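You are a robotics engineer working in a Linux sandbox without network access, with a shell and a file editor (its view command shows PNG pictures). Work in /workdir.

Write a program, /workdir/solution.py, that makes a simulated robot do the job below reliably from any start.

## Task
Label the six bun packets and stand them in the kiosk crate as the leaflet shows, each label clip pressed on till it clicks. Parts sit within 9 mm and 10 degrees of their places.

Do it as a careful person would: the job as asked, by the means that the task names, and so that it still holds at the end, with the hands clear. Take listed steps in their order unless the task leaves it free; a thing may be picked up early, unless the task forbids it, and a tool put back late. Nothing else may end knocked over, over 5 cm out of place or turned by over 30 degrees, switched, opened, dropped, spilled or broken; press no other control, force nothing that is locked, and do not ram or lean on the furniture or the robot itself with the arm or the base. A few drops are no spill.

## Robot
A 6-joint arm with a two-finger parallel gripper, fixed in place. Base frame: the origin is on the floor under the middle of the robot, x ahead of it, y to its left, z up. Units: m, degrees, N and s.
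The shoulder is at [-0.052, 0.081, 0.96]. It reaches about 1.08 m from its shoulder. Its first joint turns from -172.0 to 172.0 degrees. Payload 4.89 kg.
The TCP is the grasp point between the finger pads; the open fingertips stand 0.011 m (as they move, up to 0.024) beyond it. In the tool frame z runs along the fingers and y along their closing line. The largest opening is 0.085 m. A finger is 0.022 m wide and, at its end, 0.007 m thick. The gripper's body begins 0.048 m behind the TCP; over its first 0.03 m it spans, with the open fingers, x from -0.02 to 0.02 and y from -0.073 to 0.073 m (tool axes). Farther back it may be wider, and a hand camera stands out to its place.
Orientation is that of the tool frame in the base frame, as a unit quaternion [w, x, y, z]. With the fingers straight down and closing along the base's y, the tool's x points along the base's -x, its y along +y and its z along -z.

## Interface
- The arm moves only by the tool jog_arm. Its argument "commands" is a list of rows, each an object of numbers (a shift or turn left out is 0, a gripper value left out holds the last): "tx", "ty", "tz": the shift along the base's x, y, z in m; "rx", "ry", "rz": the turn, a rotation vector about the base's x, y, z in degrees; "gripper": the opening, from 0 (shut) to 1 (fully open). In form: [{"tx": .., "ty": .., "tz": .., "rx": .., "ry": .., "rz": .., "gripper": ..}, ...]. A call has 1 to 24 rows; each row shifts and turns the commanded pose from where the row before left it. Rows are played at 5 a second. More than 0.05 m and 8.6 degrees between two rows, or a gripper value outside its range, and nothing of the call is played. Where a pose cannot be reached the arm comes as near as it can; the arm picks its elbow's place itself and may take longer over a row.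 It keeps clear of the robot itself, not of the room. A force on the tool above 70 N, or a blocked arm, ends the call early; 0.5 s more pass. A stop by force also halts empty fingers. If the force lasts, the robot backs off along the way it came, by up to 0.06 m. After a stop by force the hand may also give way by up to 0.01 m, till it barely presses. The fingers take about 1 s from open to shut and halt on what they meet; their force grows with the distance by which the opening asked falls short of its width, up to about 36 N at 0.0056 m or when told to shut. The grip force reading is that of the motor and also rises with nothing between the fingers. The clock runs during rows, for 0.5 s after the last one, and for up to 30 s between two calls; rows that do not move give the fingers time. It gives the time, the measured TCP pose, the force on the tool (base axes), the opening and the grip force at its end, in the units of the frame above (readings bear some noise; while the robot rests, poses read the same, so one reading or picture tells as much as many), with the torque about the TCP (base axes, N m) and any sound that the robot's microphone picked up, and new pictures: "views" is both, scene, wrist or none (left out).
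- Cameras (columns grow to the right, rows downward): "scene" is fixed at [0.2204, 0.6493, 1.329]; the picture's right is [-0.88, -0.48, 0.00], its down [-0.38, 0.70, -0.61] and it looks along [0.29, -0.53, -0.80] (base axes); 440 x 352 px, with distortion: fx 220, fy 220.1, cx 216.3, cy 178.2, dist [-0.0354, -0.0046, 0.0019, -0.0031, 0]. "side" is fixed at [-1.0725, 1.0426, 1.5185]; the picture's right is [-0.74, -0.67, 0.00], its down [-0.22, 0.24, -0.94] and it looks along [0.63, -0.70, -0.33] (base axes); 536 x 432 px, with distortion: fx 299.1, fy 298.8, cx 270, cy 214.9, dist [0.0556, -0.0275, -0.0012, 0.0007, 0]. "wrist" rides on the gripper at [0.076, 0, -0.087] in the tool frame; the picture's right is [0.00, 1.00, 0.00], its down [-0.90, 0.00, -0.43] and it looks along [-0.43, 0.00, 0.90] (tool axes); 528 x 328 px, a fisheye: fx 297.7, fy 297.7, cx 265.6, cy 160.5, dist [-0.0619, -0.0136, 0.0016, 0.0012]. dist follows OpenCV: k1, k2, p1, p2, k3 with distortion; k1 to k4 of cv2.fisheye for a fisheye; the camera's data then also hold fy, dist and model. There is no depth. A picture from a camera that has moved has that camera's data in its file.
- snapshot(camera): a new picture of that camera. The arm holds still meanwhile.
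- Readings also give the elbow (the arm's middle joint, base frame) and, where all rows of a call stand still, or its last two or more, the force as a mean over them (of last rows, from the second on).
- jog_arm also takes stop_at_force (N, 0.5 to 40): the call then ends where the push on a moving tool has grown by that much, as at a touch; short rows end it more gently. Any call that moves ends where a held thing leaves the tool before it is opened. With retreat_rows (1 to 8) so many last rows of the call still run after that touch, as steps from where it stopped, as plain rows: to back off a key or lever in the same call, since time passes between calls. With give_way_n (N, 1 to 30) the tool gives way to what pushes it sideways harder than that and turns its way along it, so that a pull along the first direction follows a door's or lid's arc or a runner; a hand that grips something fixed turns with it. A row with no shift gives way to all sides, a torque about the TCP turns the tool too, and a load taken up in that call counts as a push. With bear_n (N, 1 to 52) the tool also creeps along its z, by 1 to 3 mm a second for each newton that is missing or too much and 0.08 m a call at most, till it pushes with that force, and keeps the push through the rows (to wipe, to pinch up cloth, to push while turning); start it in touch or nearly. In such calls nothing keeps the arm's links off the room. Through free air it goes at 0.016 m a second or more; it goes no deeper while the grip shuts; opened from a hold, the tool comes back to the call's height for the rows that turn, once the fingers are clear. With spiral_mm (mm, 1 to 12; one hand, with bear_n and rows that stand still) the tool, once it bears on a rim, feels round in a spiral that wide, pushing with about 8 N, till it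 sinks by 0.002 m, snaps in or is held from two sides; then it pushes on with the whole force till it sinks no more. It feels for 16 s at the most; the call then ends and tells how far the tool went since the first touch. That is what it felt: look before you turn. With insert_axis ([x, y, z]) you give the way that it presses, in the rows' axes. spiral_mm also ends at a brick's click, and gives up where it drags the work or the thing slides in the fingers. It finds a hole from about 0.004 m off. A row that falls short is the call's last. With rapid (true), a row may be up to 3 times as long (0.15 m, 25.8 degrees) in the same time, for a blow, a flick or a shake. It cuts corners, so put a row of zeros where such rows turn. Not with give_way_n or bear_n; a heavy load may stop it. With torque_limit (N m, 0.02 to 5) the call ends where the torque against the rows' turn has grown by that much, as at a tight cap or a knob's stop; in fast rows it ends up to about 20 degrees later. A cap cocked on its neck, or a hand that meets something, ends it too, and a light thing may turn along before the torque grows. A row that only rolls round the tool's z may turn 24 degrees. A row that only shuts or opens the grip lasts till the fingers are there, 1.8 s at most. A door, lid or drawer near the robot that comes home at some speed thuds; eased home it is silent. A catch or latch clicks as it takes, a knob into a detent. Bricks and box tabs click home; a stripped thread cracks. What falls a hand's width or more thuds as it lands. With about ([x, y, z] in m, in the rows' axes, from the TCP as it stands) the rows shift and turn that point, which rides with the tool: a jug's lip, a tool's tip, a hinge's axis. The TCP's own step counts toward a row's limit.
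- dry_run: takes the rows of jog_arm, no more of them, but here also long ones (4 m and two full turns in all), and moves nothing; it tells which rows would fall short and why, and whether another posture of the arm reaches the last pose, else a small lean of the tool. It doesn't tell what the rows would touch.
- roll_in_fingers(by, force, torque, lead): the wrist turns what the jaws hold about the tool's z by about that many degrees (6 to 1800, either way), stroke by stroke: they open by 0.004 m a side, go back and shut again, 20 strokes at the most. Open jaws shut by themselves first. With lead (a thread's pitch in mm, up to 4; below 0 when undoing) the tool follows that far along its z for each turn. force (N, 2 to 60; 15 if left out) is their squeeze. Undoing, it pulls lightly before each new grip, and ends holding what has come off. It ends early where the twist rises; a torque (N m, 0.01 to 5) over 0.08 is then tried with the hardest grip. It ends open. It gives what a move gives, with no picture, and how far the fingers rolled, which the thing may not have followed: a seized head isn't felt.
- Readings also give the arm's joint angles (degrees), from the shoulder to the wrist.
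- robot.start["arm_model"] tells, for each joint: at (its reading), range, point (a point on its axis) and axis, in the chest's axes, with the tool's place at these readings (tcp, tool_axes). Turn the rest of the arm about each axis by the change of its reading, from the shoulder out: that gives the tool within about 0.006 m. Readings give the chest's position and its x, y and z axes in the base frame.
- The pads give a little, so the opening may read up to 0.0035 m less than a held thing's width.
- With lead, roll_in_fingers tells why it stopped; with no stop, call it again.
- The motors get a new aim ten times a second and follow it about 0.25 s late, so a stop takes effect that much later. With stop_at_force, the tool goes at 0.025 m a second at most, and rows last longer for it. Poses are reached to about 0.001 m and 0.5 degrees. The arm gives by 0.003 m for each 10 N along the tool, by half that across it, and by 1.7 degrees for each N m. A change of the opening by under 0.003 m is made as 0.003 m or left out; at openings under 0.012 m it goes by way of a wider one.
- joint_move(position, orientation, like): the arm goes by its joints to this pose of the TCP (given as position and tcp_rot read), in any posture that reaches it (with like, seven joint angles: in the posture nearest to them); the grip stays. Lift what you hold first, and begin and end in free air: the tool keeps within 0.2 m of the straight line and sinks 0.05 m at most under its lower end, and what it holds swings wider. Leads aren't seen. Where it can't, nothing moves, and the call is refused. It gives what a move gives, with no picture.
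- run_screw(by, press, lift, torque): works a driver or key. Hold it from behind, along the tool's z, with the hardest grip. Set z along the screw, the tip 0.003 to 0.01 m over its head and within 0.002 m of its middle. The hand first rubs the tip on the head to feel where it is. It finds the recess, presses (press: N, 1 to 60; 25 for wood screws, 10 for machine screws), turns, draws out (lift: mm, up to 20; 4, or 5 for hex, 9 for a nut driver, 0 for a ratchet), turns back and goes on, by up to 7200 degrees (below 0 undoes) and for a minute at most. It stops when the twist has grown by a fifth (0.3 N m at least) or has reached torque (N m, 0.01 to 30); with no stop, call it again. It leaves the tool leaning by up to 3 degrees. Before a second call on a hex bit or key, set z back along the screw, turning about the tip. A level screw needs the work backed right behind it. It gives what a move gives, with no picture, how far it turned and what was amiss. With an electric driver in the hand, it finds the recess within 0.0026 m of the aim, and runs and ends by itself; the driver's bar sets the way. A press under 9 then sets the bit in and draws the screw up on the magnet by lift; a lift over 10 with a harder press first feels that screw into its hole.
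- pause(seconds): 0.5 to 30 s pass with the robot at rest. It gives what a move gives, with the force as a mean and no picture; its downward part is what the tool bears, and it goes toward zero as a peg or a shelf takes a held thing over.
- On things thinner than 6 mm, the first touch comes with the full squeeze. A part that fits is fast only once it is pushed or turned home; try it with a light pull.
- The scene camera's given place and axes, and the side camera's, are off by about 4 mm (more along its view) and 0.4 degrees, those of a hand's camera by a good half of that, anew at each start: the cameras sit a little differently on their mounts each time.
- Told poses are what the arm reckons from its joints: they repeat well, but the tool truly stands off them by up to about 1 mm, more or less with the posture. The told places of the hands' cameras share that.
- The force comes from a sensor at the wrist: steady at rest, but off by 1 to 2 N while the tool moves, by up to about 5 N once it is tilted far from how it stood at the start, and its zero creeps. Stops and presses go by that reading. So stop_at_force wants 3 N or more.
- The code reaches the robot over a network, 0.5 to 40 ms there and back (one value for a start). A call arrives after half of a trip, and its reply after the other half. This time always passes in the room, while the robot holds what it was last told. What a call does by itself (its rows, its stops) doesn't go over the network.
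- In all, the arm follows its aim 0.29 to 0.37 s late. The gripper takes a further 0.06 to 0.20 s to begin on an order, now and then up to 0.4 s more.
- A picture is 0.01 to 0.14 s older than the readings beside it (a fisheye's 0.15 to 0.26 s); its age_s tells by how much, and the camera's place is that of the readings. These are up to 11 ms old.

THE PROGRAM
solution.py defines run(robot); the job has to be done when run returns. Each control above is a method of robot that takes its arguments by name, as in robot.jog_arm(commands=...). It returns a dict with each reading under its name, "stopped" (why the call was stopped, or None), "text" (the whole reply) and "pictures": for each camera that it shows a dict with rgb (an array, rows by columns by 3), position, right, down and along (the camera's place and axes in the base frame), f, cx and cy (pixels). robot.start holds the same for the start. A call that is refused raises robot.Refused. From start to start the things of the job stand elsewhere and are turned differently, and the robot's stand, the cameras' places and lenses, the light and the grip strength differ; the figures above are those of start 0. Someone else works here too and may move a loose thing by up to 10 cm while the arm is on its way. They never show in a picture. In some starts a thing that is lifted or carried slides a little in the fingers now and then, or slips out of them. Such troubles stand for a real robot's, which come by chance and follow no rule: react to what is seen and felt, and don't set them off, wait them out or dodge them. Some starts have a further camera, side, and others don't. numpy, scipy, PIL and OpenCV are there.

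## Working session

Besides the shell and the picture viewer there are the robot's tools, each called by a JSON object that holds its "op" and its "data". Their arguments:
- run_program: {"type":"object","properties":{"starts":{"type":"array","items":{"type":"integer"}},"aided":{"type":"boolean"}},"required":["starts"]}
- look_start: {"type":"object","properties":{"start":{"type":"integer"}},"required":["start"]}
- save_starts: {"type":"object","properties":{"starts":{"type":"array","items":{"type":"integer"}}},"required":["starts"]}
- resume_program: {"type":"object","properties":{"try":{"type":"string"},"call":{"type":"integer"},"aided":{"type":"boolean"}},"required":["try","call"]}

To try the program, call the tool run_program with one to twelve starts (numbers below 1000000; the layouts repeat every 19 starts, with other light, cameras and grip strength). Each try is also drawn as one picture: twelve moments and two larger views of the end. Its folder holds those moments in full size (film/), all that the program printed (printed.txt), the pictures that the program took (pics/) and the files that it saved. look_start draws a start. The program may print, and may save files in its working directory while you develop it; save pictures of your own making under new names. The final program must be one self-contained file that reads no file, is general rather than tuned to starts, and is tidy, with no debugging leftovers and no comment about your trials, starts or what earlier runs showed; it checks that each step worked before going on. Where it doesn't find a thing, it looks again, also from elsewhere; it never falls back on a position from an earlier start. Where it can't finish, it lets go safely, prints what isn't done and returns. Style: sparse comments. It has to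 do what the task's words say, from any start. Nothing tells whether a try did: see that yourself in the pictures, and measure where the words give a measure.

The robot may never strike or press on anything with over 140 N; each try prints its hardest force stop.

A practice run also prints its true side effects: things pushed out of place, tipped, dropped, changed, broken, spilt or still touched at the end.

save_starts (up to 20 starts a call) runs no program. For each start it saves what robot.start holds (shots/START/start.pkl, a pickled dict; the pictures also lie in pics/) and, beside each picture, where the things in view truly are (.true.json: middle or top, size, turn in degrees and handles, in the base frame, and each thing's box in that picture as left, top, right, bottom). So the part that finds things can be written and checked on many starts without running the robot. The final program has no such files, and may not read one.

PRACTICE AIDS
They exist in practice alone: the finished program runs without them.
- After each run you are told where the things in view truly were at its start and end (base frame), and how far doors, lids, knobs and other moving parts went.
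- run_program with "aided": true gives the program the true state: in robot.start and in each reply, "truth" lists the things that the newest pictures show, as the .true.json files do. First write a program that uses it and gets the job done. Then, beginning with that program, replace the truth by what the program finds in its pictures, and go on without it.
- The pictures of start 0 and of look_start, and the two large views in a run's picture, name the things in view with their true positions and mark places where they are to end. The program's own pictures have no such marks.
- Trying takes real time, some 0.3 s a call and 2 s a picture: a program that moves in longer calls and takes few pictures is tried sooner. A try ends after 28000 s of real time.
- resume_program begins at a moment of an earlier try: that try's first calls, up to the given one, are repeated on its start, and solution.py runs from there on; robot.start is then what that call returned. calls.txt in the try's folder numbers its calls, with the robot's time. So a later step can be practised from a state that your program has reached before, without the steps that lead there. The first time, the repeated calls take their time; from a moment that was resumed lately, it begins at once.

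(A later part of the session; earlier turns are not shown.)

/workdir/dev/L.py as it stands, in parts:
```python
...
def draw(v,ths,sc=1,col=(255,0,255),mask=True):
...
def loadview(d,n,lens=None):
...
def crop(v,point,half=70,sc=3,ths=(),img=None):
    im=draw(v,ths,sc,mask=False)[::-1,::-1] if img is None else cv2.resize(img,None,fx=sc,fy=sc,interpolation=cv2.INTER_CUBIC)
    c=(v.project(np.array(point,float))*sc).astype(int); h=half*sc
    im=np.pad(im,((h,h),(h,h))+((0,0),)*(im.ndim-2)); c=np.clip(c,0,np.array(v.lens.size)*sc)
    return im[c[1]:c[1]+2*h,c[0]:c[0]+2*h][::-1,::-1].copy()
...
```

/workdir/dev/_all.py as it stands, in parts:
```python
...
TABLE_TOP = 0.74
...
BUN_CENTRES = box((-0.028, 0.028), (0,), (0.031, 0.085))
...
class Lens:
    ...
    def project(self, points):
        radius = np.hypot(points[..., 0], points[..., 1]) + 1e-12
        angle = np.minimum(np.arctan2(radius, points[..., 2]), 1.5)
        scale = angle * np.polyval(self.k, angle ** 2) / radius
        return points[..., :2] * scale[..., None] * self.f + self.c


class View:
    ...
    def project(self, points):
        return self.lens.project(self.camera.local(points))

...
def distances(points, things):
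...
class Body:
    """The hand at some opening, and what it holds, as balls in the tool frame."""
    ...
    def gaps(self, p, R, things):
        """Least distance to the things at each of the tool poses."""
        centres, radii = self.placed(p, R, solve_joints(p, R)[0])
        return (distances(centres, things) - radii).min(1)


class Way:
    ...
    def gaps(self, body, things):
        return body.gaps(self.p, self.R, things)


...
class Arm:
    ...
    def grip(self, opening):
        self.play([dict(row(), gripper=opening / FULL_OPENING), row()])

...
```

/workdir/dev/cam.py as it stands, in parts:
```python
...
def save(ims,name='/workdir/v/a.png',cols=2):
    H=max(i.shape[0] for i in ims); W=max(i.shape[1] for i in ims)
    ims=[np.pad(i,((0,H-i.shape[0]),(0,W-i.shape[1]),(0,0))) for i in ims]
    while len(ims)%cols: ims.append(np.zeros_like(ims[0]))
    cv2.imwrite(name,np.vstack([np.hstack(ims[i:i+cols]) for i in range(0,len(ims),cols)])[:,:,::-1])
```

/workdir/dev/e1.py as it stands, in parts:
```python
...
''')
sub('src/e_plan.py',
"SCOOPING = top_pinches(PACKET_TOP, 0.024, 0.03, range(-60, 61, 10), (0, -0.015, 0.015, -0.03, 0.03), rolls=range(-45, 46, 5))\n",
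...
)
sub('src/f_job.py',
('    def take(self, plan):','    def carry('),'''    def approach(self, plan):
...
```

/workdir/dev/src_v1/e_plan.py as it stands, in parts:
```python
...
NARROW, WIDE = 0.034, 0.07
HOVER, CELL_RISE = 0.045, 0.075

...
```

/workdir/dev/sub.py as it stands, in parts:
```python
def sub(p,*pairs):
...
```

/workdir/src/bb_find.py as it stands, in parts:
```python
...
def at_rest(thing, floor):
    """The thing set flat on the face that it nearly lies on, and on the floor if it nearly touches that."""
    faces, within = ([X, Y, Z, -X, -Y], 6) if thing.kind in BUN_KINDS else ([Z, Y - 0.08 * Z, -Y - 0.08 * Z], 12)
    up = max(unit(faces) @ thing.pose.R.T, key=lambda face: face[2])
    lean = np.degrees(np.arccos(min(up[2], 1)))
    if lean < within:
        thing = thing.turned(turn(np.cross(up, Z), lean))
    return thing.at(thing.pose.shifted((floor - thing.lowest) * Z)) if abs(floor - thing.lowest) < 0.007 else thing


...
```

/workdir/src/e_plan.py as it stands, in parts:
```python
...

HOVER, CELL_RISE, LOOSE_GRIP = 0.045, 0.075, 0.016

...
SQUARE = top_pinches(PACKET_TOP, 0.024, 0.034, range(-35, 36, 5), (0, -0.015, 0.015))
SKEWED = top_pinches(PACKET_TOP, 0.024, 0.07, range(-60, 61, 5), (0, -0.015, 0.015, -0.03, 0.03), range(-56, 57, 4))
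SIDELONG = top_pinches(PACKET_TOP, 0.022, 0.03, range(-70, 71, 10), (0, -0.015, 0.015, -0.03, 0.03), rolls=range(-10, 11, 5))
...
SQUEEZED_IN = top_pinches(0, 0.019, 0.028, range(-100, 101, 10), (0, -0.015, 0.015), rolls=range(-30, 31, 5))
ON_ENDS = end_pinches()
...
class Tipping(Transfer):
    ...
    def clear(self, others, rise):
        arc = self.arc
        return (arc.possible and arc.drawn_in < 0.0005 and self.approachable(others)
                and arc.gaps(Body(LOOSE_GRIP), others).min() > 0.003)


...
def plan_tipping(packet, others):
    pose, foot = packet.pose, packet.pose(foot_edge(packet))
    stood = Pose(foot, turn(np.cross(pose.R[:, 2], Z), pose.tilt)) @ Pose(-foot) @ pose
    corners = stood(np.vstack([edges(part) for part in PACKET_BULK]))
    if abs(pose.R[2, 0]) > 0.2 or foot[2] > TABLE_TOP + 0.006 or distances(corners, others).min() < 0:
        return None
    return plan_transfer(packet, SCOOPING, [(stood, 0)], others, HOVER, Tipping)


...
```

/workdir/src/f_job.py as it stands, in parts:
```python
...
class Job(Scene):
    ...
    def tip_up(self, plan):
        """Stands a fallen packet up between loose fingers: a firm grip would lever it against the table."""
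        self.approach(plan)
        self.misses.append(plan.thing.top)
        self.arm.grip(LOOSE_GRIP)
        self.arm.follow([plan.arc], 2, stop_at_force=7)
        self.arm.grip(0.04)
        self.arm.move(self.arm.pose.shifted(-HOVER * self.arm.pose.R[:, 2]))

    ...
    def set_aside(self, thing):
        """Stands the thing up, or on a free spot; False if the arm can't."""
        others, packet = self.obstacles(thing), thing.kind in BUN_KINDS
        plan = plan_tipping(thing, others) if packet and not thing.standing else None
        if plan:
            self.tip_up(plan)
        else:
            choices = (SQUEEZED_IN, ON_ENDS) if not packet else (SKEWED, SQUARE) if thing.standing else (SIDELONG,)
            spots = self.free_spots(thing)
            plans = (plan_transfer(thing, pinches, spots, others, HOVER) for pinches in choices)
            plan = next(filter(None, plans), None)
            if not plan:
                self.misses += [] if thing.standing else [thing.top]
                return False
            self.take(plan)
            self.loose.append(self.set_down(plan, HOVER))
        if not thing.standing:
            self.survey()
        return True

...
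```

```bash
cd /workdir; cat dev/mk.py dev/z_debug.py dev/topple.py dev/drop.py dev/sub.py dev/lg.sh dev/sv.py
```

```text
import glob,sys
src=''.join(open(f).read() for f in sorted(glob.glob('/workdir/src/*.py')))
if 'final' not in sys.argv: src+=open('/workdir/dev/z_debug.py').read()
for a in sys.argv[1:]:
    if a.endswith('.py'): src+=open(a).read()
open('/workdir/solution.py','w').write(src); compile(src,'solution.py','exec'); print(len(src.splitlines()),'lines')


# ======== DEBUG (development only)
import pickle as _pk, time as _tm
np.set_printoptions(precision=4, suppress=True, linewidth=200)
_LOG = open('log.txt', 'w'); _N = [0]; _TRUTH = [None]; _T = [0]; _JOB = [None]; _SEEN = {}; _PEAK = [0]
def _log(*a): print(f'[{_T[0]:.0f}]', *a, file=_LOG, flush=True)
_std = ('time','position','tcp_rot','wrist_force','mean force','torque','grip_w','grasp_f','joint','elbow','chest','truth','picture')
_note = Arm.note
def _n(self, reply):
    _note(self, reply); _T[0] = reply.get('time', 0); _PEAK[0] = max(_PEAK[0], self.force[2])
    extra = [l for l in self.text.split('\n') if l and not l.startswith(_std)]
    extra = [l for l in extra if 'as much as was asked' not in l]
    if extra: _log('   reply', extra[:3], self.pose.p, self.force)
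Arm.note = _n
class _R:
    def __init__(s, r): s.r = r; s.start = r.start
    def jog_arm(s, **k): return s.r.jog_arm(**k)
    def snapshot(s, **k):
        r = s.r.snapshot(**k); s.pic = r['pictures'][k['camera']]; _TRUTH[0] = r.get('truth'); return r
    def __getattr__(s, n): return getattr(s.r, n)
_look = Arm.look
def _l(self, zones):
    v = _look(self, zones); _N[0] += 1; j = _JOB[0]
    pz = lambda t: (t.kind, t.pose.p, t.pose.R, 'rail' if t in j.rail else 'loose' if t in j.loose else '')
    _pk.dump(dict(pic=self.robot.pic, p=self.pose.p, R=self.pose.R, opening=self.opening, truth=_TRUTH[0], zones=zones,
                  site=(j.site.p, j.site.R) if j.site else None, fixtures=[(t.kind, t.pose.p, t.pose.R, t.bulk) for t in j.fixtures],
                  mount=(self.lens.mount.p, self.lens.mount.R), cast=self.lens.cast, things=[pz(t) for t in j.things()], load=pz(j.load) if j.load else None), open(f'v{_N[0]:03d}.pkl', 'wb'))
    _log('   view', _N[0])
    mine = j.things() + ([j.load.at(self.pose @ j.load.pose)] if j.load else [])
    for t in _TRUTH[0] or []:
        k = t['name'].split()[0]
        if j.rail and ('packet' in t['name'] or 'clip' in t['name'] or 'crate' in t['name']):
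            cs = [q.pose([0, 0, 0.079 if k in BUN_KINDS else 0.036 if k == 'wooden' else -0.015]) for q in mine if q.kind == {'wooden': 'wood'}.get(k, k) and q not in j.rail]
            e = min([np.linalg.norm(t['centre'] - c) for c in cs] + [9])
            key = (t['name'], *np.round(t['centre'], 2))
            if (e > 0.008 or t['tilt'] > 5) and key not in _SEEN:
                _SEEN[key] = 1; _log('   OFF', t['name'], t['centre'], 'yaw', t['yaw'], 'tilt', t['tilt'], f'by {e:.3f}')
    return v
Arm.look = _l
def _true(kind, pose):
    c = pose([0, 0, 0.079 if kind in BUN_KINDS else -0.015])
    ts = [t for t in _TRUTH[0] or [] if t['name'].startswith(kind) and ('packet' in t['name'] or 'clip' in t['name'])]
    if not ts: return ''
    t = min(ts, key=lambda t: np.linalg.norm(t['centre'] - c))
    return f"true-est {((t['centre'] - c) @ pose.R * 1000).round(1)} yaw {wrap(t['yaw'] - pose.yaw, 180):.1f} tilt {t['tilt']}/{pose.tilt:.1f}"
def _d(a):
    if isinstance(a, Thing): return f'{a.kind}@{a.pose.p.round(3)}' + ('' if a.standing else f' TILT {a.pose.tilt:.0f} z {a.pose.R[:, 2].round(2)}')
    if isinstance(a, Transfer): return f'{_d(a.thing)} pitch {Pose(R=a.pinch.grip.R @ np.diag([-1, 1, -1])).tilt:.0f} open {a.pinch.opening} mis {np.degrees(np.linalg.norm(a.pinch.pose.turn_to(a.pinch.grip))):.0f} cost {a.cost:.0f} to {a.place.p.round(3)}'
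    if isinstance(a, Pose): return str(a.p.round(4))
    if isinstance(a, View): return 'view'
    return str(a)
def _wrap(name, after=None, quiet=False):
    f = getattr(Job, name)
    def g(self, *a, **k):
        _JOB[0] = self; t0 = _tm.process_time()
        if not quiet: _log(name, *map(_d, a))
        try: r = f(self, *a, **k)
        except Trouble as e: _log('  !!', name, e); raise
        if after: _log('  ->', name, after(self, r, *a), f'cpu {_tm.process_time() - t0:.0f}' if _tm.process_time() - t0 > 8 else '')
        return r
    setattr(Job, name, g)
def _pushed(j, r, *a):
    p = _PEAK[0]; _PEAK[0] = -9
    return f'clicks {j.arm.clicks} z {j.arm.pose.p[2]} peak {p}'
_wrap('locate_crate'); _wrap('fill'); _wrap('label'); _wrap('free_hand'); _wrap('tip_up', lambda j, r, *a: f'{j.arm.opening} {j.arm.force}'); _wrap('finish')
_wrap('survey', lambda j, r: f'missing {j.missing()} placed {len(j.placed)} crate {j.crate.pose.p} {j.crate.pose.yaw:.1f} mount {j.arm.lens.mount.p}')
_wrap('examine', lambda j, r, *a: f'{r} missing {j.missing()} last {[_d(t) for t in j.loose[-1:]]} {j.loose[-1].pose([0, 0, 0.079 if j.loose[-1].kind in BUN_KINDS else -0.015]) if r else ""}')
_wrap('sight', lambda j, r, t, *a: f'{t.kind} moved {((r.p - t.pose.p) @ r.R * 1000).round(1)} {wrap(r.yaw - t.pose.yaw):.1f} {_true(t.kind, r)}', True)
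_wrap('take', lambda j, r, *a: f'width {j.arm.opening} F {j.arm.force}')
_wrap('carry', lambda j, r, p, *a: f'shift {((j.load.pose.p - p.load.pose.p) @ j.load.pose.R * 1000).round(1)[0]} {_true(j.load.kind, j.arm.pose @ j.load.pose)}', True)
_wrap('lower', lambda j, r, d: f'{r:.4f} of {d:.3f} F {j.arm.force}', True)
_wrap('set_aside', lambda j, r, *a: r); _wrap('push', _pushed, True)
_run = run
def run(robot):
    _run(_R(robot)); _log('end')


# ======== TOPPLE HOOK (development only): lays the first packet and the first clip down, then stops after one cell
_rng = [None]; _done = set()
_carry = Job.carry
def _tcarry(self, plan, rise):
    if _rng[0] is None: _rng[0] = np.random.default_rng(int(self.arm.robot.start['pictures']['wrist']['rgb'].sum()) + 1)
    sort = self.load.kind in BUN_KINDS
    if sort in _done or (rise != CELL_RISE and sort): return _carry(self, plan, rise)
    _done.add(sort); rng = _rng[0]; body = Body(0.005, self.load)
    spots = self.free_spots(plan.thing)
    for _ in range(200):
        spot = spots[rng.integers(len(spots))][0]
        tip = turn(X if rng.random() < 0.8 or not sort else Y, rng.choice([-1, 1]) * (32 if sort else 45))
        if sort and tip[0, 0] < 0.99: tip = turn(Y, rng.choice([-55, 55]))
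        thing = self.load.at(upright(spot.p, rng.uniform(0, 360)) @ Pose(R=tip))
        goal = thing.pose.shifted((TABLE_TOP + (0.012 if sort else 0.03) - thing.lowest) * Z) @ self.load.pose.inv()
        ways = route(self.arm.pose, goal, body, self.obstacles())
        if ways and ways[-1].drawn_in < 0.001 and Body(0.07).gaps(goal.p[None], goal.R[None], self.obstacles())[0] > 0.02: break
    self.go(goal); self.arm.grip(0.07); _log('   DROP', self.load.kind, self.arm.pose.p)
    self.arm.move(self.arm.pose.shifted(0.1 * Z)); self.arm.grip(0)
    raise Trouble('dropped on purpose')
Job.carry = _tcarry
def _steps(self):
    k = next(iter(CELLS))
    return [(s, k) for s, d in ((self.fill, self.placed), (self.label, self.labelled)) if k not in d]
Job.open_steps = _steps
Job.finish = lambda self: None
_choose = Job.choose
def _ch(self, kind, planner, key):
    for t in list(self.loose):
        if t.kind == kind and not t.standing: self.set_aside(t); break
    return _choose(self, kind, planner, key)
Job.choose = _ch


# ======== DROP HOOK (development only)
_rng = [None]; _drops = [0]; DROP_P, DROP_MAX = 0.3, 3
_go = Scene.go
def _dgo(self, goal):
    if _rng[0] is None: _rng[0] = np.random.default_rng(int(self.arm.robot.start['pictures']['wrist']['rgb'].sum()) + 1)
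    if not (self.load and _drops[0] < DROP_MAX and _rng[0].random() < DROP_P): return _go(self, goal)
    _drops[0] += 1; arm = self.arm; play = arm.play
    def cut(rows, **o):
        n = int(_rng[0].uniform(0.2, 1) * len(rows)); rows = rows[:n]
        k = max(len(rows) - 3, 0); op = (arm.opening + 0.012) / FULL_OPENING
        rows = rows[:k] + [dict(r, gripper=min(op, 1)) for r in rows[k:]]
        head, tail = rows[:-20], rows[-20:]
        if head: play(head)
        play(tail); _log('   DROP', self.load.kind, arm.pose.p); del arm.play
        arm.grip(0)
        raise Trouble('dropped on purpose')
    arm.play = cut
    return _go(self, goal)
Scene.go = _dgo
def sub(p,*pairs):
    p='/workdir/'+p; s=open(p).read()
    for a,b in zip(pairs[::2],pairs[1::2]):
        if isinstance(a,tuple):
            i=s.index(a[0]); j=s.index(a[1],i) if a[1] else len(s); s=s[:i]+b+s[j:]
        else:
            assert s.count(a)==1,(p,a,s.count(a)); s=s.replace(a,b)
    open(p,'w').write(s)
#!/bin/bash
# lg.sh RUN [from] [n]
grep -vE "^\[[0-9]+\]    view|-> (sight|carry|lower|take)" /workdir/runs/$1/log.txt | awk -v f=${2:-0} '{t=substr($1,2)+0} t>=f' | cut -c1-${W:-210} | head -${3:-60}
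from L import *
import sys
d='/workdir/runs/'+sys.argv[1]; sc=float(sys.argv[2]); ims=[]
plain='p' in sys.argv[3:]
for n in sys.argv[3:]:
    if n=='p': continue
    v=loadview(d,int(n)); th=[t for t in v.things if t.kind!='wood' and t.look is not RAIL_SHAPE]+([v.load.at(v.hand@v.load.pose)] if v.load else [])
    ims+=[draw(v,th,sc,mask=False)]+([] if plain else [classmap(v,sc)])
save(ims,cols=2 if sc>=1 else 3)
```

```bash
cd /workdir/dev; cat > /tmp/e.py <<'E'
from sub import sub
sub('src/e_plan.py',
 "HOVER, CELL_RISE, LOOSE_GRIP = 0.045, 0.075, 0.016", "HOVER, CELL_RISE = 0.045, 0.075",
 "arc.gaps(Body(LOOSE_GRIP), others)", "arc.gaps(Body(self.pinch.opening), others)",
 "distances(corners, others).min() < 0:", "distances(corners, others).min() < -0.006:")
sub('src/bb_find.py', "-Y - 0.08 * Z], 12)", "-Y - 0.08 * Z], 20)")
sub('src/f_job.py',
 "        self.arm.grip(LOOSE_GRIP)\n", "",
 "            choices = (SQUEEZED_IN, ON_ENDS) if not packet else (SKEWED, SQUARE) if thing.standing else (SIDELONG,)\n",
 "            on_face = abs(thing.pose.R[2, 1]) > 0.3 and thing.lowest < TABLE_TOP + 0.004\n"
 "            choices = (SQUEEZED_IN, ON_ENDS) if not packet else (SKEWED, SQUARE) if thing.standing else () if on_face else (SIDELONG,)\n")
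E
python3 -c "
import sys; sys.path.insert(0,'.'); exec(open('/tmp/e.py').read())"; cd ..; python3 dev/mk.py
```

```text
1636 lines
```

{"op": "run_program", "data": {"starts": [32,35,36,37,38,39], "aided": true}}

```text
start 32: the program ran to its end; ended at 532 s after 280 calls; force stops 0; side effects: none; picture: runs/025_start32/film.png
truly, at the start (base frame, m): golden bun packet middle [0.787, 0.355, 0.819], turned 162.0 degrees; golden bun packet middle [0.96, -0.108, 0.819], turned -7.0 degrees; sugared bun packet middle [1.113, 0.027, 0.819], turned -175.0 degrees; sugared bun packet middle [0.698, 0.317, 0.819], turned -54.0 degrees; cocoa bun packet middle [0.626, 0.216, 0.819], turned -83.0 degrees; cocoa bun packet middle [1.047, -0.061, 0.819], turned -52.0 degrees; red label clip middle [0.819, -0.109, 0.777], turned -46.0 degrees; red label clip middle [0.661, 0.055, 0.777], turned -46.0 degrees; green label clip middle [0.608, 0.11, 0.777], turned -46.0 degrees; green label clip middle [0.766, -0.055, 0.777], turned -46.0 degrees; blue label clip middle [0.713, 0.0, 0.777], turned -46.0 degrees; blue label clip middle [0.871, -0.164, 0.777], turned -46.0 degrees; label rail middle [0.74, -0.027, 0.765], turned -46.0 degrees
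truly, at the end (base frame, m): golden bun packet middle [0.868, 0.012, 0.827], turned 135.0 degrees; golden bun packet middle [0.771, 0.109, 0.827], turned -45.0 degrees; sugared bun packet middle [0.823, 0.164, 0.827], turned 135.0 degrees; sugared bun packet middle [0.918, 0.066, 0.827], turned -45.0 degrees; cocoa bun packet middle [0.97, 0.114, 0.827], turned 135.0 degrees; cocoa bun packet middle [0.872, 0.21, 0.827], turned -44.0 degrees; red label clip middle [0.868, 0.012, 0.893], turned -45.0 degrees; red label clip middle [0.771, 0.109, 0.893], turned -44.0 degrees; green label clip middle [0.823, 0.164, 0.893], turned -45.0 degrees; green label clip middle [0.918, 0.066, 0.893], turned -45.0 degrees; blue label clip middle [0.97, 0.114, 0.893], turned -45.0 degrees; blue label clip middle [0.872, 0.21, 0.893], turned -44.0 degrees; label rail middle [0.739, -0.028, 0.765], turned -46.0 degrees; wooden kiosk crate middle [0.87, 0.113, 0.776], turned -45.0 degrees
truly, parts that move: gift box right inner wall turns from 90 (shut) to 0 (open) degrees: 0 at the start, 0 to 0 on the way, 0 at the end; gift box right wall top turns from 90 (shut) to 0 (open) degrees: 0 at the start, 0 to 0 on the way, 0 at the end

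start 35: the program ran to its end; ended at 617 s after 323 calls; force stops 0; side effects: none; picture: runs/025_start35/film.png
truly, at the start (base frame, m): golden bun packet middle [0.646, 0.618, 0.819], turned 20.0 degrees; golden bun packet middle [0.97, 0.093, 0.819], turned 170.0 degrees; sugared bun packet middle [1.1, 0.166, 0.819], turned -136.0 degrees; sugared bun packet middle [0.682, 0.449, 0.819], turned -51.0 degrees; cocoa bun packet middle [0.606, 0.423, 0.819], turned -54.0 degrees; cocoa bun packet middle [1.073, 0.285, 0.819], turned -42.0 degrees; red label clip middle [0.816, 0.02, 0.777], turned -50.0 degrees; red label clip middle [0.669, 0.194, 0.777], turned -50.0 degrees; green label clip middle [0.62, 0.252, 0.777], turned -50.0 degrees; green label clip middle [0.767, 0.078, 0.777], turned -50.0 degrees; blue label clip middle [0.718, 0.136, 0.777], turned -50.0 degrees; blue label clip middle [0.865, -0.038, 0.777], turned -50.0 degrees; red sticker middle [0.387, 0.6, 0.815], turned -45.0 degrees; label feeder middle [0.421, 0.634, 0.777], turned -45.0 degrees
truly, at the end (base frame, m): golden bun packet middle [0.835, 0.187, 0.827], turned -44.0 degrees; golden bun packet middle [0.737, 0.287, 0.827], turned 135.0 degrees; sugared bun packet middle [0.785, 0.338, 0.827], turned 135.0 degrees; sugared bun packet middle [0.884, 0.24, 0.827], turned 135.0 degrees; cocoa bun packet middle [0.838, 0.39, 0.827], turned 135.0 degrees; cocoa bun packet middle [0.934, 0.29, 0.827], turned -45.0 degrees; red label clip middle [0.737, 0.287, 0.893], turned -45.0 degrees; red label clip middle [0.835, 0.187, 0.893], turned -44.0 degrees; green label clip middle [0.785, 0.338, 0.893], turned -45.0 degrees; green label clip middle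 [0.884, 0.24, 0.893], turned -45.0 degrees; blue label clip middle [0.934, 0.29, 0.893], turned -46.0 degrees; blue label clip middle [0.838, 0.39, 0.893], turned -45.0 degrees; label rail middle [0.742, 0.107, 0.765], turned -50.0 degrees; wooden kiosk crate middle [0.834, 0.29, 0.776], turned -45.0 degrees
truly, parts that move: gift box right inner wall turns from 90 (shut) to 0 (open) degrees: 0 at the start, 0 to 0 on the way, 0 at the end; gift box right wall top turns from 90 (shut) to 0 (open) degrees: 0 at the start, 0 to 0 on the way, 0 at the end; gift box right lid wing turns from 90 (shut) to 0 (open) degrees: 0 at the start, 0 to 0 on the way, 0 at the end; gift box right back ear turns from 90 (shut) to 0 (open) degrees: 0 at the start, 0 to 0 on the way, 0 at the end

start 36: the program ran to its end; ended at 1144 s after 654 calls; force stops 0; side effects: none; picture: runs/025_start36/film.png
truly, at the start (base frame, m): golden bun packet middle [0.754, 0.475, 0.819], turned 101.0 degrees; golden bun packet middle [0.983, 0.004, 0.819], turned 154.0 degrees; sugared bun packet middle [1.008, 0.35, 0.819], turned 115.0 degrees; sugared bun packet middle [0.717, 0.592, 0.819], turned 32.0 degrees; cocoa bun packet middle [0.586, 0.521, 0.819], turned 5.0 degrees; cocoa bun packet middle [1.097, 0.101, 0.819], turned 152.0 degrees; red label clip middle [0.794, 0.032, 0.777], turned -45.0 degrees; red label clip middle [0.633, 0.193, 0.777], turned -45.0 degrees; green label clip middle [0.579, 0.247, 0.777], turned -45.0 degrees; green label clip middle [0.74, 0.086, 0.777], turned -45.0 degrees; blue label clip middle [0.687, 0.14, 0.777], turned -45.0 degrees; blue label clip middle [0.848, -0.021, 0.777], turned -45.0 degrees; label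 rail middle [0.714, 0.113, 0.765], turned -45.0 degrees
truly, at the end (base frame, m): golden bun packet middle [0.869, 0.155, 0.827], turned -45.0 degrees; golden bun packet middle [0.773, 0.251, 0.827], turned 135.0 degrees; sugared bun packet middle [0.921, 0.207, 0.827], turned -45.0 degrees; sugared bun packet middle [0.821, 0.306, 0.827], turned -46.0 degrees; cocoa bun packet middle [0.969, 0.257, 0.827], turned -45.0 degrees; cocoa bun packet middle [0.873, 0.355, 0.827], turned 135.0 degrees; red label clip middle [0.869, 0.155, 0.893], turned -45.0 degrees; red label clip middle [0.72, 0.159, 0.744], turned -50.0 degrees; green label clip middle [0.821, 0.306, 0.893], turned -45.0 degrees; green label clip middle [0.921, 0.207, 0.893], turned -45.0 degrees; blue label clip middle [0.969, 0.257, 0.893], turned -45.0 degrees; blue label clip middle [0.873, 0.355, 0.893], turned -45.0 degrees; label rail middle [0.713, 0.113, 0.765], turned -45.0 degrees; wooden kiosk crate middle [0.87, 0.255, 0.776], turned -45.0 degrees
truly, parts that move: gift box right lid wing turns from 90 (shut) to 0 (open) degrees: 0 at the start, 0 to 0 on the way, 0 at the end; gift box right back ear turns from 90 (shut) to 0 (open) degrees: 0 at the start, 0 to 0 on the way, 0 at the end; gift box right inner wall turns from 90 (shut) to 0 (open) degrees: 0 at the start, 0 to 0 on the way, 0 at the end
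Stopped: the grip missed a red clip.
Not done: the red clip on the left is not in its place.

start 37: the program ran to its end; ended at 595 s after 340 calls; force stops 0; side effects: none; picture: runs/025_start37/film.png
truly, at the start (base frame, m): golden bun packet middle [0.684, 0.471, 0.819], turned 82.0 degrees; golden bun packet middle [0.847, -0.007, 0.819], turned -47.0 degrees; sugared bun packet middle [1.089, 0.186, 0.819], turned -172.0 degrees; sugared bun packet middle [0.555, 0.402, 0.819], turned -43.0 degrees; cocoa bun packet middle [0.445, 0.364, 0.819], turned 17.0 degrees; cocoa bun packet middle [1.009, 0.092, 0.819], turned -52.0 degrees; red label clip middle [0.748, -0.036, 0.777], turned -46.0 degrees; red label clip middle [0.59, 0.129, 0.777], turned -46.0 degrees; green label clip middle [0.537, 0.184, 0.777], turned -46.0 degrees; green label clip middle [0.695, 0.019, 0.777], turned -46.0 degrees; blue label clip middle [0.643, 0.074, 0.777], turned -46.0 degrees; blue label clip middle [0.8, -0.09, 0.777], turned -46.0 degrees; label rail middle [0.669, 0.047, 0.765], turned -46.0 degrees
truly, at the end (base frame, m): golden bun packet middle [0.666, 0.215, 0.827], turned -45.0 degrees; golden bun packet middle [0.762, 0.116, 0.827], turned -45.0 degrees; sugared bun packet middle [0.714, 0.267, 0.827], turned 135.0 degrees; sugared bun packet middle [0.808, 0.165, 0.827], turned -45.0 degrees; cocoa bun packet middle [0.862, 0.22, 0.827], turned -45.0 degrees; cocoa bun packet middle [0.764, 0.317, 0.827], turned 135.0 degrees; red label clip middle [0.666, 0.215, 0.893], turned -45.0 degrees; red label clip middle [0.762, 0.116, 0.893], turned -45.0 degrees; green label clip middle [0.714, 0.267, 0.893], turned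 -45.0 degrees; green label clip middle [0.808, 0.165, 0.893], turned -45.0 degrees; blue label clip middle [0.862, 0.22, 0.893], turned -45.0 degrees; blue label clip middle [0.764, 0.317, 0.893], turned -45.0 degrees; label rail middle [0.669, 0.047, 0.765], turned -46.0 degrees; wooden kiosk crate middle [0.764, 0.22, 0.776], turned -45.0 degrees
truly, parts that move: gift box right inner wall turns from 90 (shut) to 0 (open) degrees: 0 at the start, 0 to 0 on the way, 0 at the end

start 38: the program ran to its end; ended at 646 s after 333 calls; force stops 0; side effects: none; picture: runs/025_start38/film.png
truly, at the start (base frame, m): golden bun packet middle [0.824, 0.507, 0.819], turned 133.0 degrees; golden bun packet middle [0.95, 0.419, 0.819], turned -61.0 degrees; sugared bun packet middle [1.078, 0.217, 0.819], turned -99.0 degrees; sugared bun packet middle [0.596, 0.526, 0.819], turned -54.0 degrees; cocoa bun packet middle [0.607, 0.385, 0.819], turned 129.0 degrees; cocoa bun packet middle [0.931, 0.066, 0.819], turned -51.0 degrees; red label clip middle [0.729, 0.153, 0.777], turned -41.0 degrees; red label clip middle [0.557, 0.303, 0.777], turned -41.0 degrees; green label clip middle [0.5, 0.353, 0.777], turned -41.0 degrees; green label clip middle [0.672, 0.203, 0.777], turned -41.0 degrees; blue label clip middle [0.615, 0.253, 0.777], turned -41.0 degrees; blue label clip middle [0.787, 0.103, 0.777], turned -41.0 degrees; label rail middle [0.643, 0.228, 0.765], turned -41.0 degrees; wooden kiosk crate middle [0.834, 0.29, 0.776], turned -45.0 degrees
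truly, at the end (base frame, m): golden bun packet middle [0.735, 0.289, 0.827], turned 136.0 degrees; golden bun packet middle [0.833, 0.191, 0.827], turned -45.0 degrees; sugared bun packet middle [0.786, 0.338, 0.827], turned 135.0 degrees; sugared bun packet middle [0.886, 0.246, 0.827], turned 135.0 degrees; cocoa bun packet middle [0.836, 0.39, 0.827], turned -45.0 degrees; cocoa bun packet middle [0.935, 0.292, 0.827], turned -44.0 degrees; red label clip middle [0.833, 0.191, 0.893], turned -45.0 degrees; red label clip middle [0.735, 0.289, 0.893], turned -44.0 degrees; green label clip middle [0.786, 0.338, 0.893], turned -45.0 degrees; green label clip middle [0.886, 0.246, 0.893], turned -45.0 degrees; blue label clip middle [0.935, 0.292, 0.893], turned -45.0 degrees; blue label clip middle [0.836, 0.39, 0.893], turned -45.0 degrees; label rail middle [0.643, 0.228, 0.765], turned -41.0 degrees; wooden kiosk crate middle [0.834, 0.29, 0.776], turned -45.0 degrees
truly, parts that move: gift box right inner wall turns from 90 (shut) to 0 (open) degrees: 0 at the start, 0 to 0 on the way, 0 at the end; gift box right wall top turns from 90 (shut) to 0 (open) degrees: 0 at the start, 0 to 0 on the way, 0 at the end; gift box right lid wing turns from 90 (shut) to 0 (open) degrees: 0 at the start, 0 to 0 on the way, 0 at the end; gift box right back ear turns from 90 (shut) to 0 (open) degrees: 0 at the start, 0 to 0 on the way, 0 at the end

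start 39: the program ran to its end; ended at 700 s after 380 calls; force stops 0; side effects: none; picture: runs/025_start39/film.png
truly, at the start (base frame, m): golden bun packet middle [0.499, 0.418, 0.819], turned -28.0 degrees; golden bun packet middle [0.981, 0.013, 0.819], turned -46.0 degrees; sugared bun packet middle [1.082, 0.209, 0.819], turned 150.0 degrees; sugared bun packet middle [0.662, 0.416, 0.819], turned 14.0 degrees; cocoa bun packet middle [0.644, 0.553, 0.819], turned 42.0 degrees; cocoa bun packet middle [0.937, 0.348, 0.819], turned -39.0 degrees; red label clip middle [0.754, 0.07, 0.777], turned -41.0 degrees; red label clip middle [0.583, 0.22, 0.777], turned -41.0 degrees; green label clip middle [0.526, 0.271, 0.777], turned -41.0 degrees; green label clip middle [0.697, 0.12, 0.777], turned -41.0 degrees; blue label clip middle [0.64, 0.17, 0.777], turned -41.0 degrees; blue label clip middle [0.811, 0.019, 0.777], turned -41.0 degrees; red sticker middle [0.352, 0.564, 0.815], turned -45.0 degrees; label feeder middle [0.386, 0.598, 0.777], turned -45.0 degrees; gift box right inner wall middle [0.257, 0.655, 0.741], turned to 0.0 degrees (shut 90.0, open 0.0); gift box right wall top middle [0.236, 0.676, 0.741], turned to 0.0 degrees (shut 90.0, open 0.0)
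truly, at the end (base frame, m): golden bun packet middle [0.798, 0.152, 0.827], turned -46.0 degrees; golden bun packet middle [0.699, 0.25, 0.827], turned 135.0 degrees; sugared bun packet middle [0.75, 0.302, 0.827], turned 135.0 degrees; sugared bun packet middle [0.849, 0.206, 0.827], turned -45.0 degrees; cocoa bun packet middle [0.897, 0.254, 0.827], turned -45.0 degrees; cocoa bun packet middle [0.799, 0.353, 0.827], turned -45.0 degrees; red label clip middle [0.699, 0.25, 0.893], turned -45.0 degrees; red label clip middle [0.798, 0.152, 0.893], turned -46.0 degrees; green label clip middle [0.849, 0.206, 0.893], turned -45.0 degrees; green label clip middle [0.75, 0.302, 0.893], turned -45.0 degrees; blue label clip middle [0.897, 0.254, 0.893], turned -45.0 degrees; blue label clip middle [0.799, 0.353, 0.893], turned -45.0 degrees; label rail middle [0.668, 0.145, 0.765], turned -41.0 degrees; wooden kiosk crate middle [0.799, 0.254, 0.776], turned -45.0 degrees
truly, parts that move: gift box right inner wall turns from 90 (shut) to 0 (open) degrees: 0 at the start, 0 to 0 on the way, 0 at the end; gift box right wall top turns from 90 (shut) to 0 (open) degrees: 0 at the start, 0 to 0 on the way, 0 at the end; gift box right lid wing turns from 90 (shut) to 0 (open) degrees: 0 at the start, 0 to 0 on the way, 0 at the end
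```

```bash
cd /workdir; for s in 32 35 36 37 38 39; do echo == $s; grep -E "!!|OFF|set_aside|examine|tip_up|reply" runs/025_start$s/log.txt | grep -v "heard: snap" | grep -v "stopped\b.*touch" | cut -c1-200 | head -40; done
```

```text
== 32
== 35
[30] set_aside cocoa@[1.072 0.286 0.74 ]
[86]   -> set_aside True 
[86] set_aside sugared@[1.101 0.167 0.74 ]
[134]   -> set_aside True 
== 36
[31] set_aside sugared@[1.008 0.351 0.74 ]
[78]   -> set_aside True 
[78] set_aside cocoa@[1.098 0.103 0.74 ]
[125]   -> set_aside True 
[549]    reply ['heard: thud', 'stopped in row 17: the held thing left the tool; the commanded pose is now the measured one'] [0.7961 0.1725 0.9709] [0.5 0.4 0.4]
[549]   !! carry something slipped out of the fingers
[549]   !! label something slipped out of the fingers
[557]    OFF red label clip [0.723, 0.158, 0.744] yaw -51.0 tilt 94 by 0.149
[576] examine red [0.7331 0.1492 0.745 ]
[602]   -> examine True missing [] last ['red@[0.736 0.168 0.743] TILT 95 z [ 0.78  0.62 -0.08]'] [0.7239 0.159  0.7439] 
[651] set_aside red@[0.736 0.168 0.743] TILT 95 z [ 0.78  0.62 -0.08]
[668]   !! take the grip missed a red clip
[668]   !! set_aside the grip missed a red clip
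[668]   !! label the grip missed a red clip
[693] examine red [0.7331 0.1492 0.745 ]
[719]   -> examine True missing [] last ['red@[0.736 0.168 0.743] TILT 95 z [ 0.78  0.62 -0.08]'] [0.7242 0.1582 0.7439] 
[728] set_aside red@[0.736 0.168 0.743] TILT 95 z [ 0.78  0.62 -0.08]
[746]   !! take the grip missed a red clip
[746]   !! set_aside the grip missed a red clip
[746]   !! label the grip missed a red clip
[770] examine red [0.7274 0.1548 0.745 ]
[798]   -> examine True missing [] last ['red@[0.735 0.168 0.743] TILT 95 z [ 0.78  0.62 -0.08]'] [0.7237 0.1588 0.7439] 
[807] set_aside red@[0.735 0.168 0.743] TILT 95 z [ 0.78  0.62 -0.08]
[824]   !! take the grip missed a red clip
[824]   !! set_aside the grip missed a red clip
[824]   !! label the grip missed a red clip
[848] examine red [0.7274 0.1548 0.745 ]
[875]   -> examine True missing [] last ['red@[0.733 0.169 0.743] TILT 95 z [ 0.78  0.62 -0.08]'] [0.7218 0.1596 0.7439] 
[884] set_aside red@[0.733 0.169 0.743] TILT 95 z [ 0.78  0.62 -0.08]
[902]   !! take the grip missed a red clip
[902]   !! set_aside the grip missed a red clip
[902]   !! label the grip missed a red clip
[927] examine red [0.7218 0.1604 0.745 ]
[954]   -> examine True missing [] last ['red@[0.733 0.17  0.743] TILT 95 z [ 0.77  0.63 -0.08]'] [0.7211 0.1608 0.7439] 
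[963] set_aside red@[0.733 0.17  0.743] TILT 95 z [ 0.77  0.63 -0.08]
[981]   !! take the grip missed a red clip
[981]   !! set_aside the grip missed a red clip
[981]   !! label the grip missed a red clip
[1005] examine red [0.7274 0.1548 0.745 ]
[1032]   -> examine True missing [] last ['red@[0.732 0.169 0.743] TILT 95 z [ 0.77  0.63 -0.08]'] [0.7207 0.16   0.7439] 
== 37
[311]   !! sight a sugared packet has been moved
[311]   !! label a sugared packet has been moved
[344]   !! sight a sugared packet has been moved
[344]   !! label a sugared packet has been moved
[377]   !! sight a sugared packet has been moved
[377]   !! label a sugared packet has been moved
== 38
[31] set_aside golden@[0.822 0.504 0.74 ]
[74]   -> set_aside True 
[74] set_aside golden@[0.947 0.417 0.74 ]
[108]   -> set_aside True 
[108] set_aside sugared@[1.077 0.217 0.74 ]
[160]   -> set_aside True 
== 39
[31] set_aside sugared@[1.081 0.21  0.74 ]
[84]   -> set_aside True 
[254]    OFF sugared bun packet [0.848, 0.204, 0.893] yaw -45.0 tilt 0 by 0.010
[401]    reply ['heard: thud', 'stopped in row 18: the held thing left the tool; the commanded pose is now the measured one'] [0.6263 0.3442 1.094 ] [-0.1  0.2 -0.2]
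[401]   !! carry something slipped out of the fingers
[401]   !! fill something slipped out of the fingers
[409]    OFF golden bun packet [0.612, 0.359, 0.819] yaw -36.0 tilt 0 by 0.504
[427] examine golden [0.6391 0.3356 0.825 ]
[456]   -> examine True missing [] last ['golden@[0.612 0.359 0.74 ]'] [0.6116 0.3591 0.819 ] 
[475]    reply ['stopped in row 5: the held thing left the tool; the commanded pose is now the measured one'] [0.6096 0.3591 0.9941] [ 0.3  0.3 -0.2]
[475]   !! carry something slipped out of the fingers
[475]   !! fill something slipped out of the fingers
[501] examine golden [0.6391 0.3356 0.825 ]
[528]   -> examine True missing [] last ['golden@[0.612 0.36  0.74 ]'] [0.6121 0.3598 0.819 ] 
```

```bash
cd /workdir; sed -n '/\[651\] set_aside/,/\[693\]/p' runs/025_start36/log.txt | cut -c1-220; grep -n "" runs/025_start36/calls.txt | awk -F'[ :]+' '1' | sed -n '355,385p' | cut -c1-200; echo; sed -n '/\[30[0-9]\] label/,/\[420\]/p' runs/025_start37/log.txt | cut -c1-200 | head -50
```

```text
[651] set_aside red@[0.736 0.168 0.743] TILT 95 z [ 0.78  0.62 -0.08]
[651] take red@[0.736 0.168 0.743] TILT 95 z [ 0.78  0.62 -0.08] pitch 90 open 0.082 mis 0 cost 112 to [0.544 0.407 0.743]
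[656]    view 53
[668]   !! take the grip missed a red clip
[668]   !! set_aside the grip missed a red clip
[668]   !! label the grip missed a red clip
[668] free_hand
[668] survey
[674]    view 54
[678]    view 55
[681]    view 56
[684]    view 57
[688]    view 58
[693]    view 59
355:355 677.5 s jog_arm
356:356 678.3 s jog_arm
357:357 678.4 s snapshot
358:358 680.4 s jog_arm
359:359 681.3 s jog_arm
360:360 681.3 s snapshot
361:361 683.5 s jog_arm
362:362 684.4 s jog_arm
363:363 684.5 s snapshot
364:364 687.3 s jog_arm
365:365 688.2 s jog_arm
366:366 688.2 s snapshot
367:367 691.7 s jog_arm
368:368 692.6 s jog_arm
369:369 692.6 s snapshot
370:370 699.7 s jog_arm
371:371 700.6 s jog_arm
372:372 700.6 s snapshot
373:373 703.2 s jog_arm
374:374 704.1 s jog_arm
375:375 704.1 s snapshot
376:376 707.0 s jog_arm
377:377 707.9 s jog_arm
378:378 707.9 s snapshot
379:379 713.6 s jog_arm
380:380 714.5 s jog_arm
381:381 715.3 s jog_arm
382:382 715.4 s snapshot
383:383 718.2 s jog_arm
384:384 719.1 s jog_arm
385:385 719.1 s snapshot

[304] label (-0.069, 0.0)
[311]    view 25
[311]   !! sight a sugared packet has been moved
[311]   !! label a sugared packet has been moved
[311] free_hand
[311] survey
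[315]    view 26
[319]    view 27
[322]    view 28
[325]    view 29
[329]    view 30
[333]    view 31
[333]   -> survey missing [] placed 4 crate [0.763  0.2182 0.74  ] -45.1 mount [-0.0016 -0.0012  0.0056] 
[333] label (-0.069, 0.0)
[344]    view 32
[344]   !! sight a sugared packet has been moved
[344]   !! label a sugared packet has been moved
[344] free_hand
[344] survey
[349]    view 33
[353]    view 34
[355]    view 35
[358]    view 36
[362]    view 37
[366]    view 38
[366]   -> survey missing [] placed 4 crate [0.7631 0.2182 0.74  ] -45.0 mount [-0.0016 -0.0012  0.0056] 
[366] label (-0.069, 0.0)
[377]    view 39
[377]   !! sight a sugared packet has been moved
[377]   !! label a sugared packet has been moved
[377] free_hand
[377] survey
[382]    view 40
[386]    view 41
[389]    view 42
[392]    view 43
[395]    view 44
[399]    view 45
[399]   -> survey missing [] placed 4 crate [0.7631 0.2182 0.74  ] -45.1 mount [-0.0016 -0.0012  0.0056] 
[399] label (-0.069, 0.0)
[410]    view 46
[410]   -> sight sugared moved [-1.1 -0.   0. ] -2.2 true-est [ 0.5 -0.3 -0. ] yaw 2.2 tilt 0/0.0 
[410] take green@[0.536 0.183 0.792] pitch 0 open 0.034 mis 0 cost 0 to [0.714 0.268 0.908]
[418]    view 47
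[418]   -> sight green moved [-0.7  1.1  0. ] -0.0 true-est [ 0.4  0.7 -0. ] yaw 0.3 tilt 0/0.0 
[423]   -> take width 0.0084 F [ 0.35 -0.16  0.36] 
[429]    view 48
[429]   -> carry shift 0.0 true-est [ 0.9  0.3 -0.1] yaw 0.3 tilt 1/0.3 
[435]   -> lower 0.0434 of 0.050 F [ 0.  -0.1  0.6] 
[439]    reply ['heard: snap'] [0.7139 0.2679 0.9142] [-2.18  0.7  14.32]
```

```bash
cd /workdir/dev; cat L.py; python3 sv.py 025_start37 1 25 46
```

```text
import glob,pickle,time
src=''.join(open(f).read() for f in sorted(glob.glob('/workdir/src/*.py')))
open('/workdir/dev/_all.py','w').write(src)
from _all import *
import _all as S
from cam import save
np.set_printoptions(precision=4,suppress=True,linewidth=160)
def loadset(dd):
    T=pickle.load(open(dd+'/truth.pkl','rb')); V={}; lens=None
    for f in sorted(glob.glob(dd+'/??.pkl')):
        D=pickle.load(open(f,'rb')); lens=lens or Lens(D['pic']); n=f[-6:-4]
        V[n]=(D,)
    op=0.085
    for n in sorted(V,key=lambda n:('fcsrp'.index(n[0]),n)):
        D=V[n][0]
        if n[0]=='p': op=0.0425 if D['R'][2,2]<-0.99 else 0.085
        cr=[t for t in things(T) if t.kind=='wood'][0].pose; V[n]=View(D['pic'],lens,Pose(D['p'],D['R']),op,{} if n[0]=='f' else colour_zones(cr,None))
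    return T,V,lens
def things(T):
    out=[]
    for t in T:
        n=t['name']; c=np.array(t['centre'])
        if 'bun packet' in n: out.append(Thing(n.split()[0],upright([*c[:2],0.74],t['yaw'])))
        elif 'clip' in n: out.append(Thing(n.split()[0],upright(c+0.015*Z,t['yaw'])))
        elif 'crate' in n: out.append(Thing('wood',upright([*c[:2],0.74],t['yaw']),CRATE_SHAPE))
        elif 'rail' in n: out.append(Thing('cocoa',upright([*c[:2],0.74],t['yaw']),RAIL_SHAPE,RAIL_SHAPE))
    return out
def draw(v,ths,sc=1,col=(255,0,255),mask=True):
    im=v.rgb.copy()
    if mask: im[~v.clear]=im[~v.clear]//2+np.uint8([0,0,90])
    im=cv2.resize(im,None,fx=sc,fy=sc,interpolation=cv2.INTER_CUBIC)
    for t in ths:
        for part in t.look:
            P=t.pose(part if len(part)>20 else dense(part))
            if v.camera.local(P)[:,2].min()<0.01: continue
            px=(v.project(P)+0.5)*sc-0.5
            cv2.polylines(im,[cv2.convexHull((px*16).astype(np.int32))],True,col,1,cv2.LINE_AA,4)
    return im[::-1,::-1].copy()
PAL=dict(pink=(255,150,200),table=(40,90,40),grey=(70,70,70),paper=(200,200,255),wood=(200,170,60),cocoa=(150,60,20),sugared=(255,255,255),golden=(255,130,0),red=(255,0,0),green=(0,255,0),blue=(0,0,255))
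def classmap(v,sc=1):
    im=sum(v.chance[k][...,None]*np.float32(c) for k,c in PAL.items()).clip(0,255).astype(np.uint8)
    im[~v.clear]//=3
    return cv2.resize(im,None,fx=sc,fy=sc)[::-1,::-1].copy()
def loadview(d,n,lens=None):
    D=pickle.load(open(f'{d}/v{n:03d}.pkl','rb')); lens=lens or Lens(D['pic']); lens.mount=Pose(*D['mount']); lens.cast=D['cast']
    v=View(D['pic'],lens,Pose(D['p'],D['R']),D['opening'],D['zones'])
    def mk(t):
        if t[3]=='rail': return Thing(t[0],Pose(t[1],t[2]),RAIL_SHAPE,RAIL_SHAPE)
        return Thing(t[0],Pose(t[1],t[2]),CRATE_SHAPE if t[0]=='wood' else None)
    v.site=Pose(*D['site']) if D.get('site') else None; v.fixtures=[Thing(k,Pose(p,R),b) for k,p,R,b in D.get('fixtures',[])]
    v.things=[mk(t) for t in D['things']]; v.loose=[x for x,t in zip(v.things,D['things']) if t[3]=='loose']; v.load=mk(D['load']) if D['load'] else None; v.truth=D['truth']
    return v
def truepose(v,t):
    c=t.pose([0,0,0.079 if t.kind in BUN_KINDS else -0.015])
    ts=[q for q in v.truth or [] if q['name'].startswith(t.kind) and ('packet' in q['name'] or 'clip' in q['name'])]
    if not ts: return None
    q=min(ts,key=lambda q:np.linalg.norm(q['centre']-c))
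    yaw=t.pose.yaw+wrap(q['yaw']-t.pose.yaw,180)
    return upright(np.array(q['centre'])-[0,0,0.079 if t.kind in BUN_KINDS else -0.015],yaw)
def crop(v,point,half=70,sc=3,ths=(),img=None):
    im=draw(v,ths,sc,mask=False)[::-1,::-1] if img is None else cv2.resize(img,None,fx=sc,fy=sc,interpolation=cv2.INTER_CUBIC)
    c=(v.project(np.array(point,float))*sc).astype(int); h=half*sc
    im=np.pad(im,((h,h),(h,h))+((0,0),)*(im.ndim-2)); c=np.clip(c,0,np.array(v.lens.size)*sc)
    return im[c[1]:c[1]+2*h,c[0]:c[0]+2*h][::-1,::-1].copy()
def view_after(run,pattern,k=0):
    L=open(f'/workdir/runs/{run}/log.txt').read(); m=list(re.finditer(pattern,L))[k]
    return loadview(f'/workdir/runs/{run}',int(re.search(r'view (\d+)',L[m.end():]).group(1)))
```

View /workdir/v/a.png

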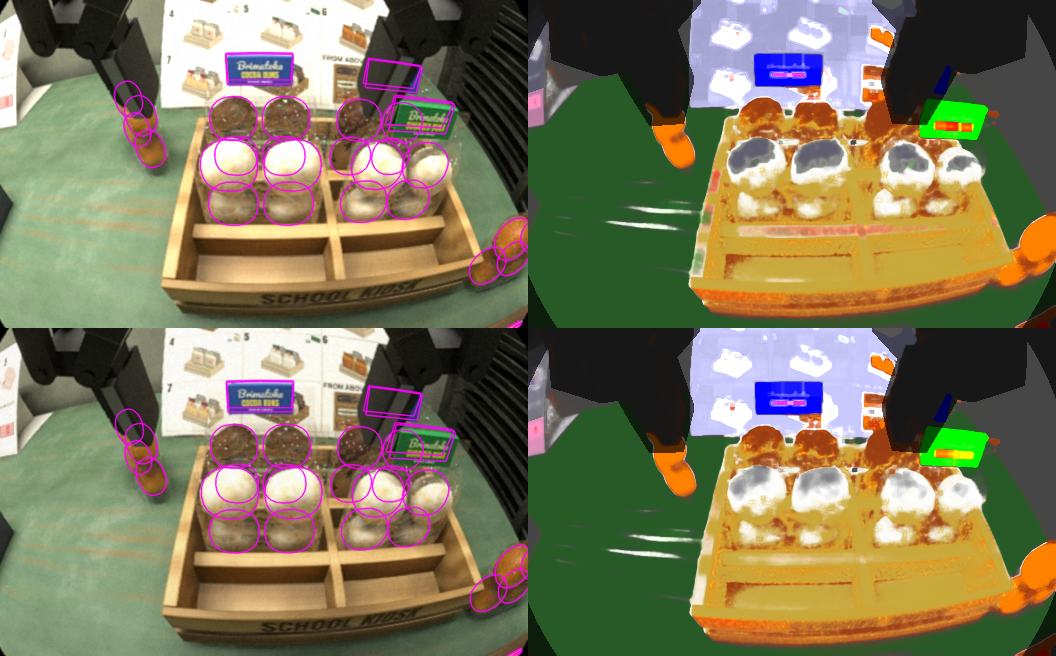

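```bash
cd /workdir/dev; cat > t37.py <<'E'
from L import *
for n in (25,32,39,46):
    v=loadview('/workdir/runs/025_start37',n)
    t=[t for t in v.things if t.kind=='sugared']
    print(n,v.lens.cast)
    for q in t:
        px=v.project(q.pose(BUN_CENTRES[1::2]+[0,-0.005,0.018])).round().astype(int)
        for x,y in px: print('  ',v.rgb[y,x],(v.features[y,x]-v.lens.cast).round(2),{k:round(float(c[y,x]),2) for k,c in v.chance.items() if c[y,x]>0.05})
v=loadview('/workdir/runs/025_start36',53)
c=[t for t in v.things if t.kind=='red' and not t.standing][0]
save([draw(v,[c],1,mask=False),crop(v,c.middle,54,3,[c])],cols=2)
print(v.hand.p,v.hand.R, c.pose.p,c.pose.R)
E
python3 t37.py; sed -n '345,354p' ../runs/025_start36/calls.txt
```

```text
25 [-0.1613 -0.2568  5.0675]
   [255 255 254] [0.16 0.25 0.51] {'grey': 0.74, 'sugared': 0.16, 'blue': 0.07}
   [206 195 161] [0.2  0.09 0.22] {'grey': 0.23, 'sugared': 0.72}
   [254 254 253] [0.16 0.26 0.51] {'grey': 0.73, 'sugared': 0.14, 'blue': 0.07}
   [254 252 250] [0.16 0.25 0.5 ] {'grey': 0.74, 'sugared': 0.15, 'blue': 0.08}
32 [-0.1615 -0.2568  5.094 ]
   [255 255 255] [0.16 0.26 0.48] {'grey': 0.75, 'sugared': 0.12, 'blue': 0.08}
   [244 233 201] [0.2  0.12 0.32] {'grey': 0.25, 'sugared': 0.71}
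   [255 253 255] [0.17 0.26 0.48] {'grey': 0.74, 'sugared': 0.12, 'blue': 0.09}
   [255 255 253] [0.16 0.25 0.48] {'grey': 0.75, 'sugared': 0.12, 'blue': 0.08}
39 [-0.1616 -0.2571  5.0555]
   [253 255 253] [0.16 0.25 0.52] {'grey': 0.73, 'sugared': 0.16, 'blue': 0.07}
   [207 190 153] [0.23 0.06 0.21] {'sugared': 0.96}
   [255 255 255] [0.16 0.26 0.52] {'grey': 0.73, 'sugared': 0.15, 'blue': 0.07}
   [255 255 253] [0.16 0.25 0.52] {'grey': 0.73, 'sugared': 0.16, 'blue': 0.07}
46 [-0.1622 -0.2581  4.9567]
   [251 250 230] [0.17 0.18 0.57] {'grey': 0.39, 'sugared': 0.57}
   [174 160 125] [0.24 0.04 0.14] {'sugared': 0.97}
   [247 246 233] [0.16 0.2  0.58] {'grey': 0.52, 'sugared': 0.41}
   [250 250 229] [0.16 0.18 0.58] {'grey': 0.47, 'sugared': 0.46}
[0.7232 0.1584 0.8124] [[-0.7794 -0.6235 -0.0619]
 [-0.6217  0.7818 -0.0471]
 [ 0.0777  0.0018 -0.997 ]] [0.7356 0.1683 0.7427] [[-0.6208  0.0625  0.7815]
 [ 0.784   0.0495  0.6188]
 [ 0.      0.9968 -0.0797]]
345 657.5 s jog_arm
346 660.1 s jog_arm
347 661.2 s jog_arm
348 663.9 s jog_arm
349 666.8 s jog_arm
350 668.5 s jog_arm
351 669.6 s jog_arm
352 673.3 s jog_arm
353 674.2 s jog_arm
354 674.2 s snapshot
```

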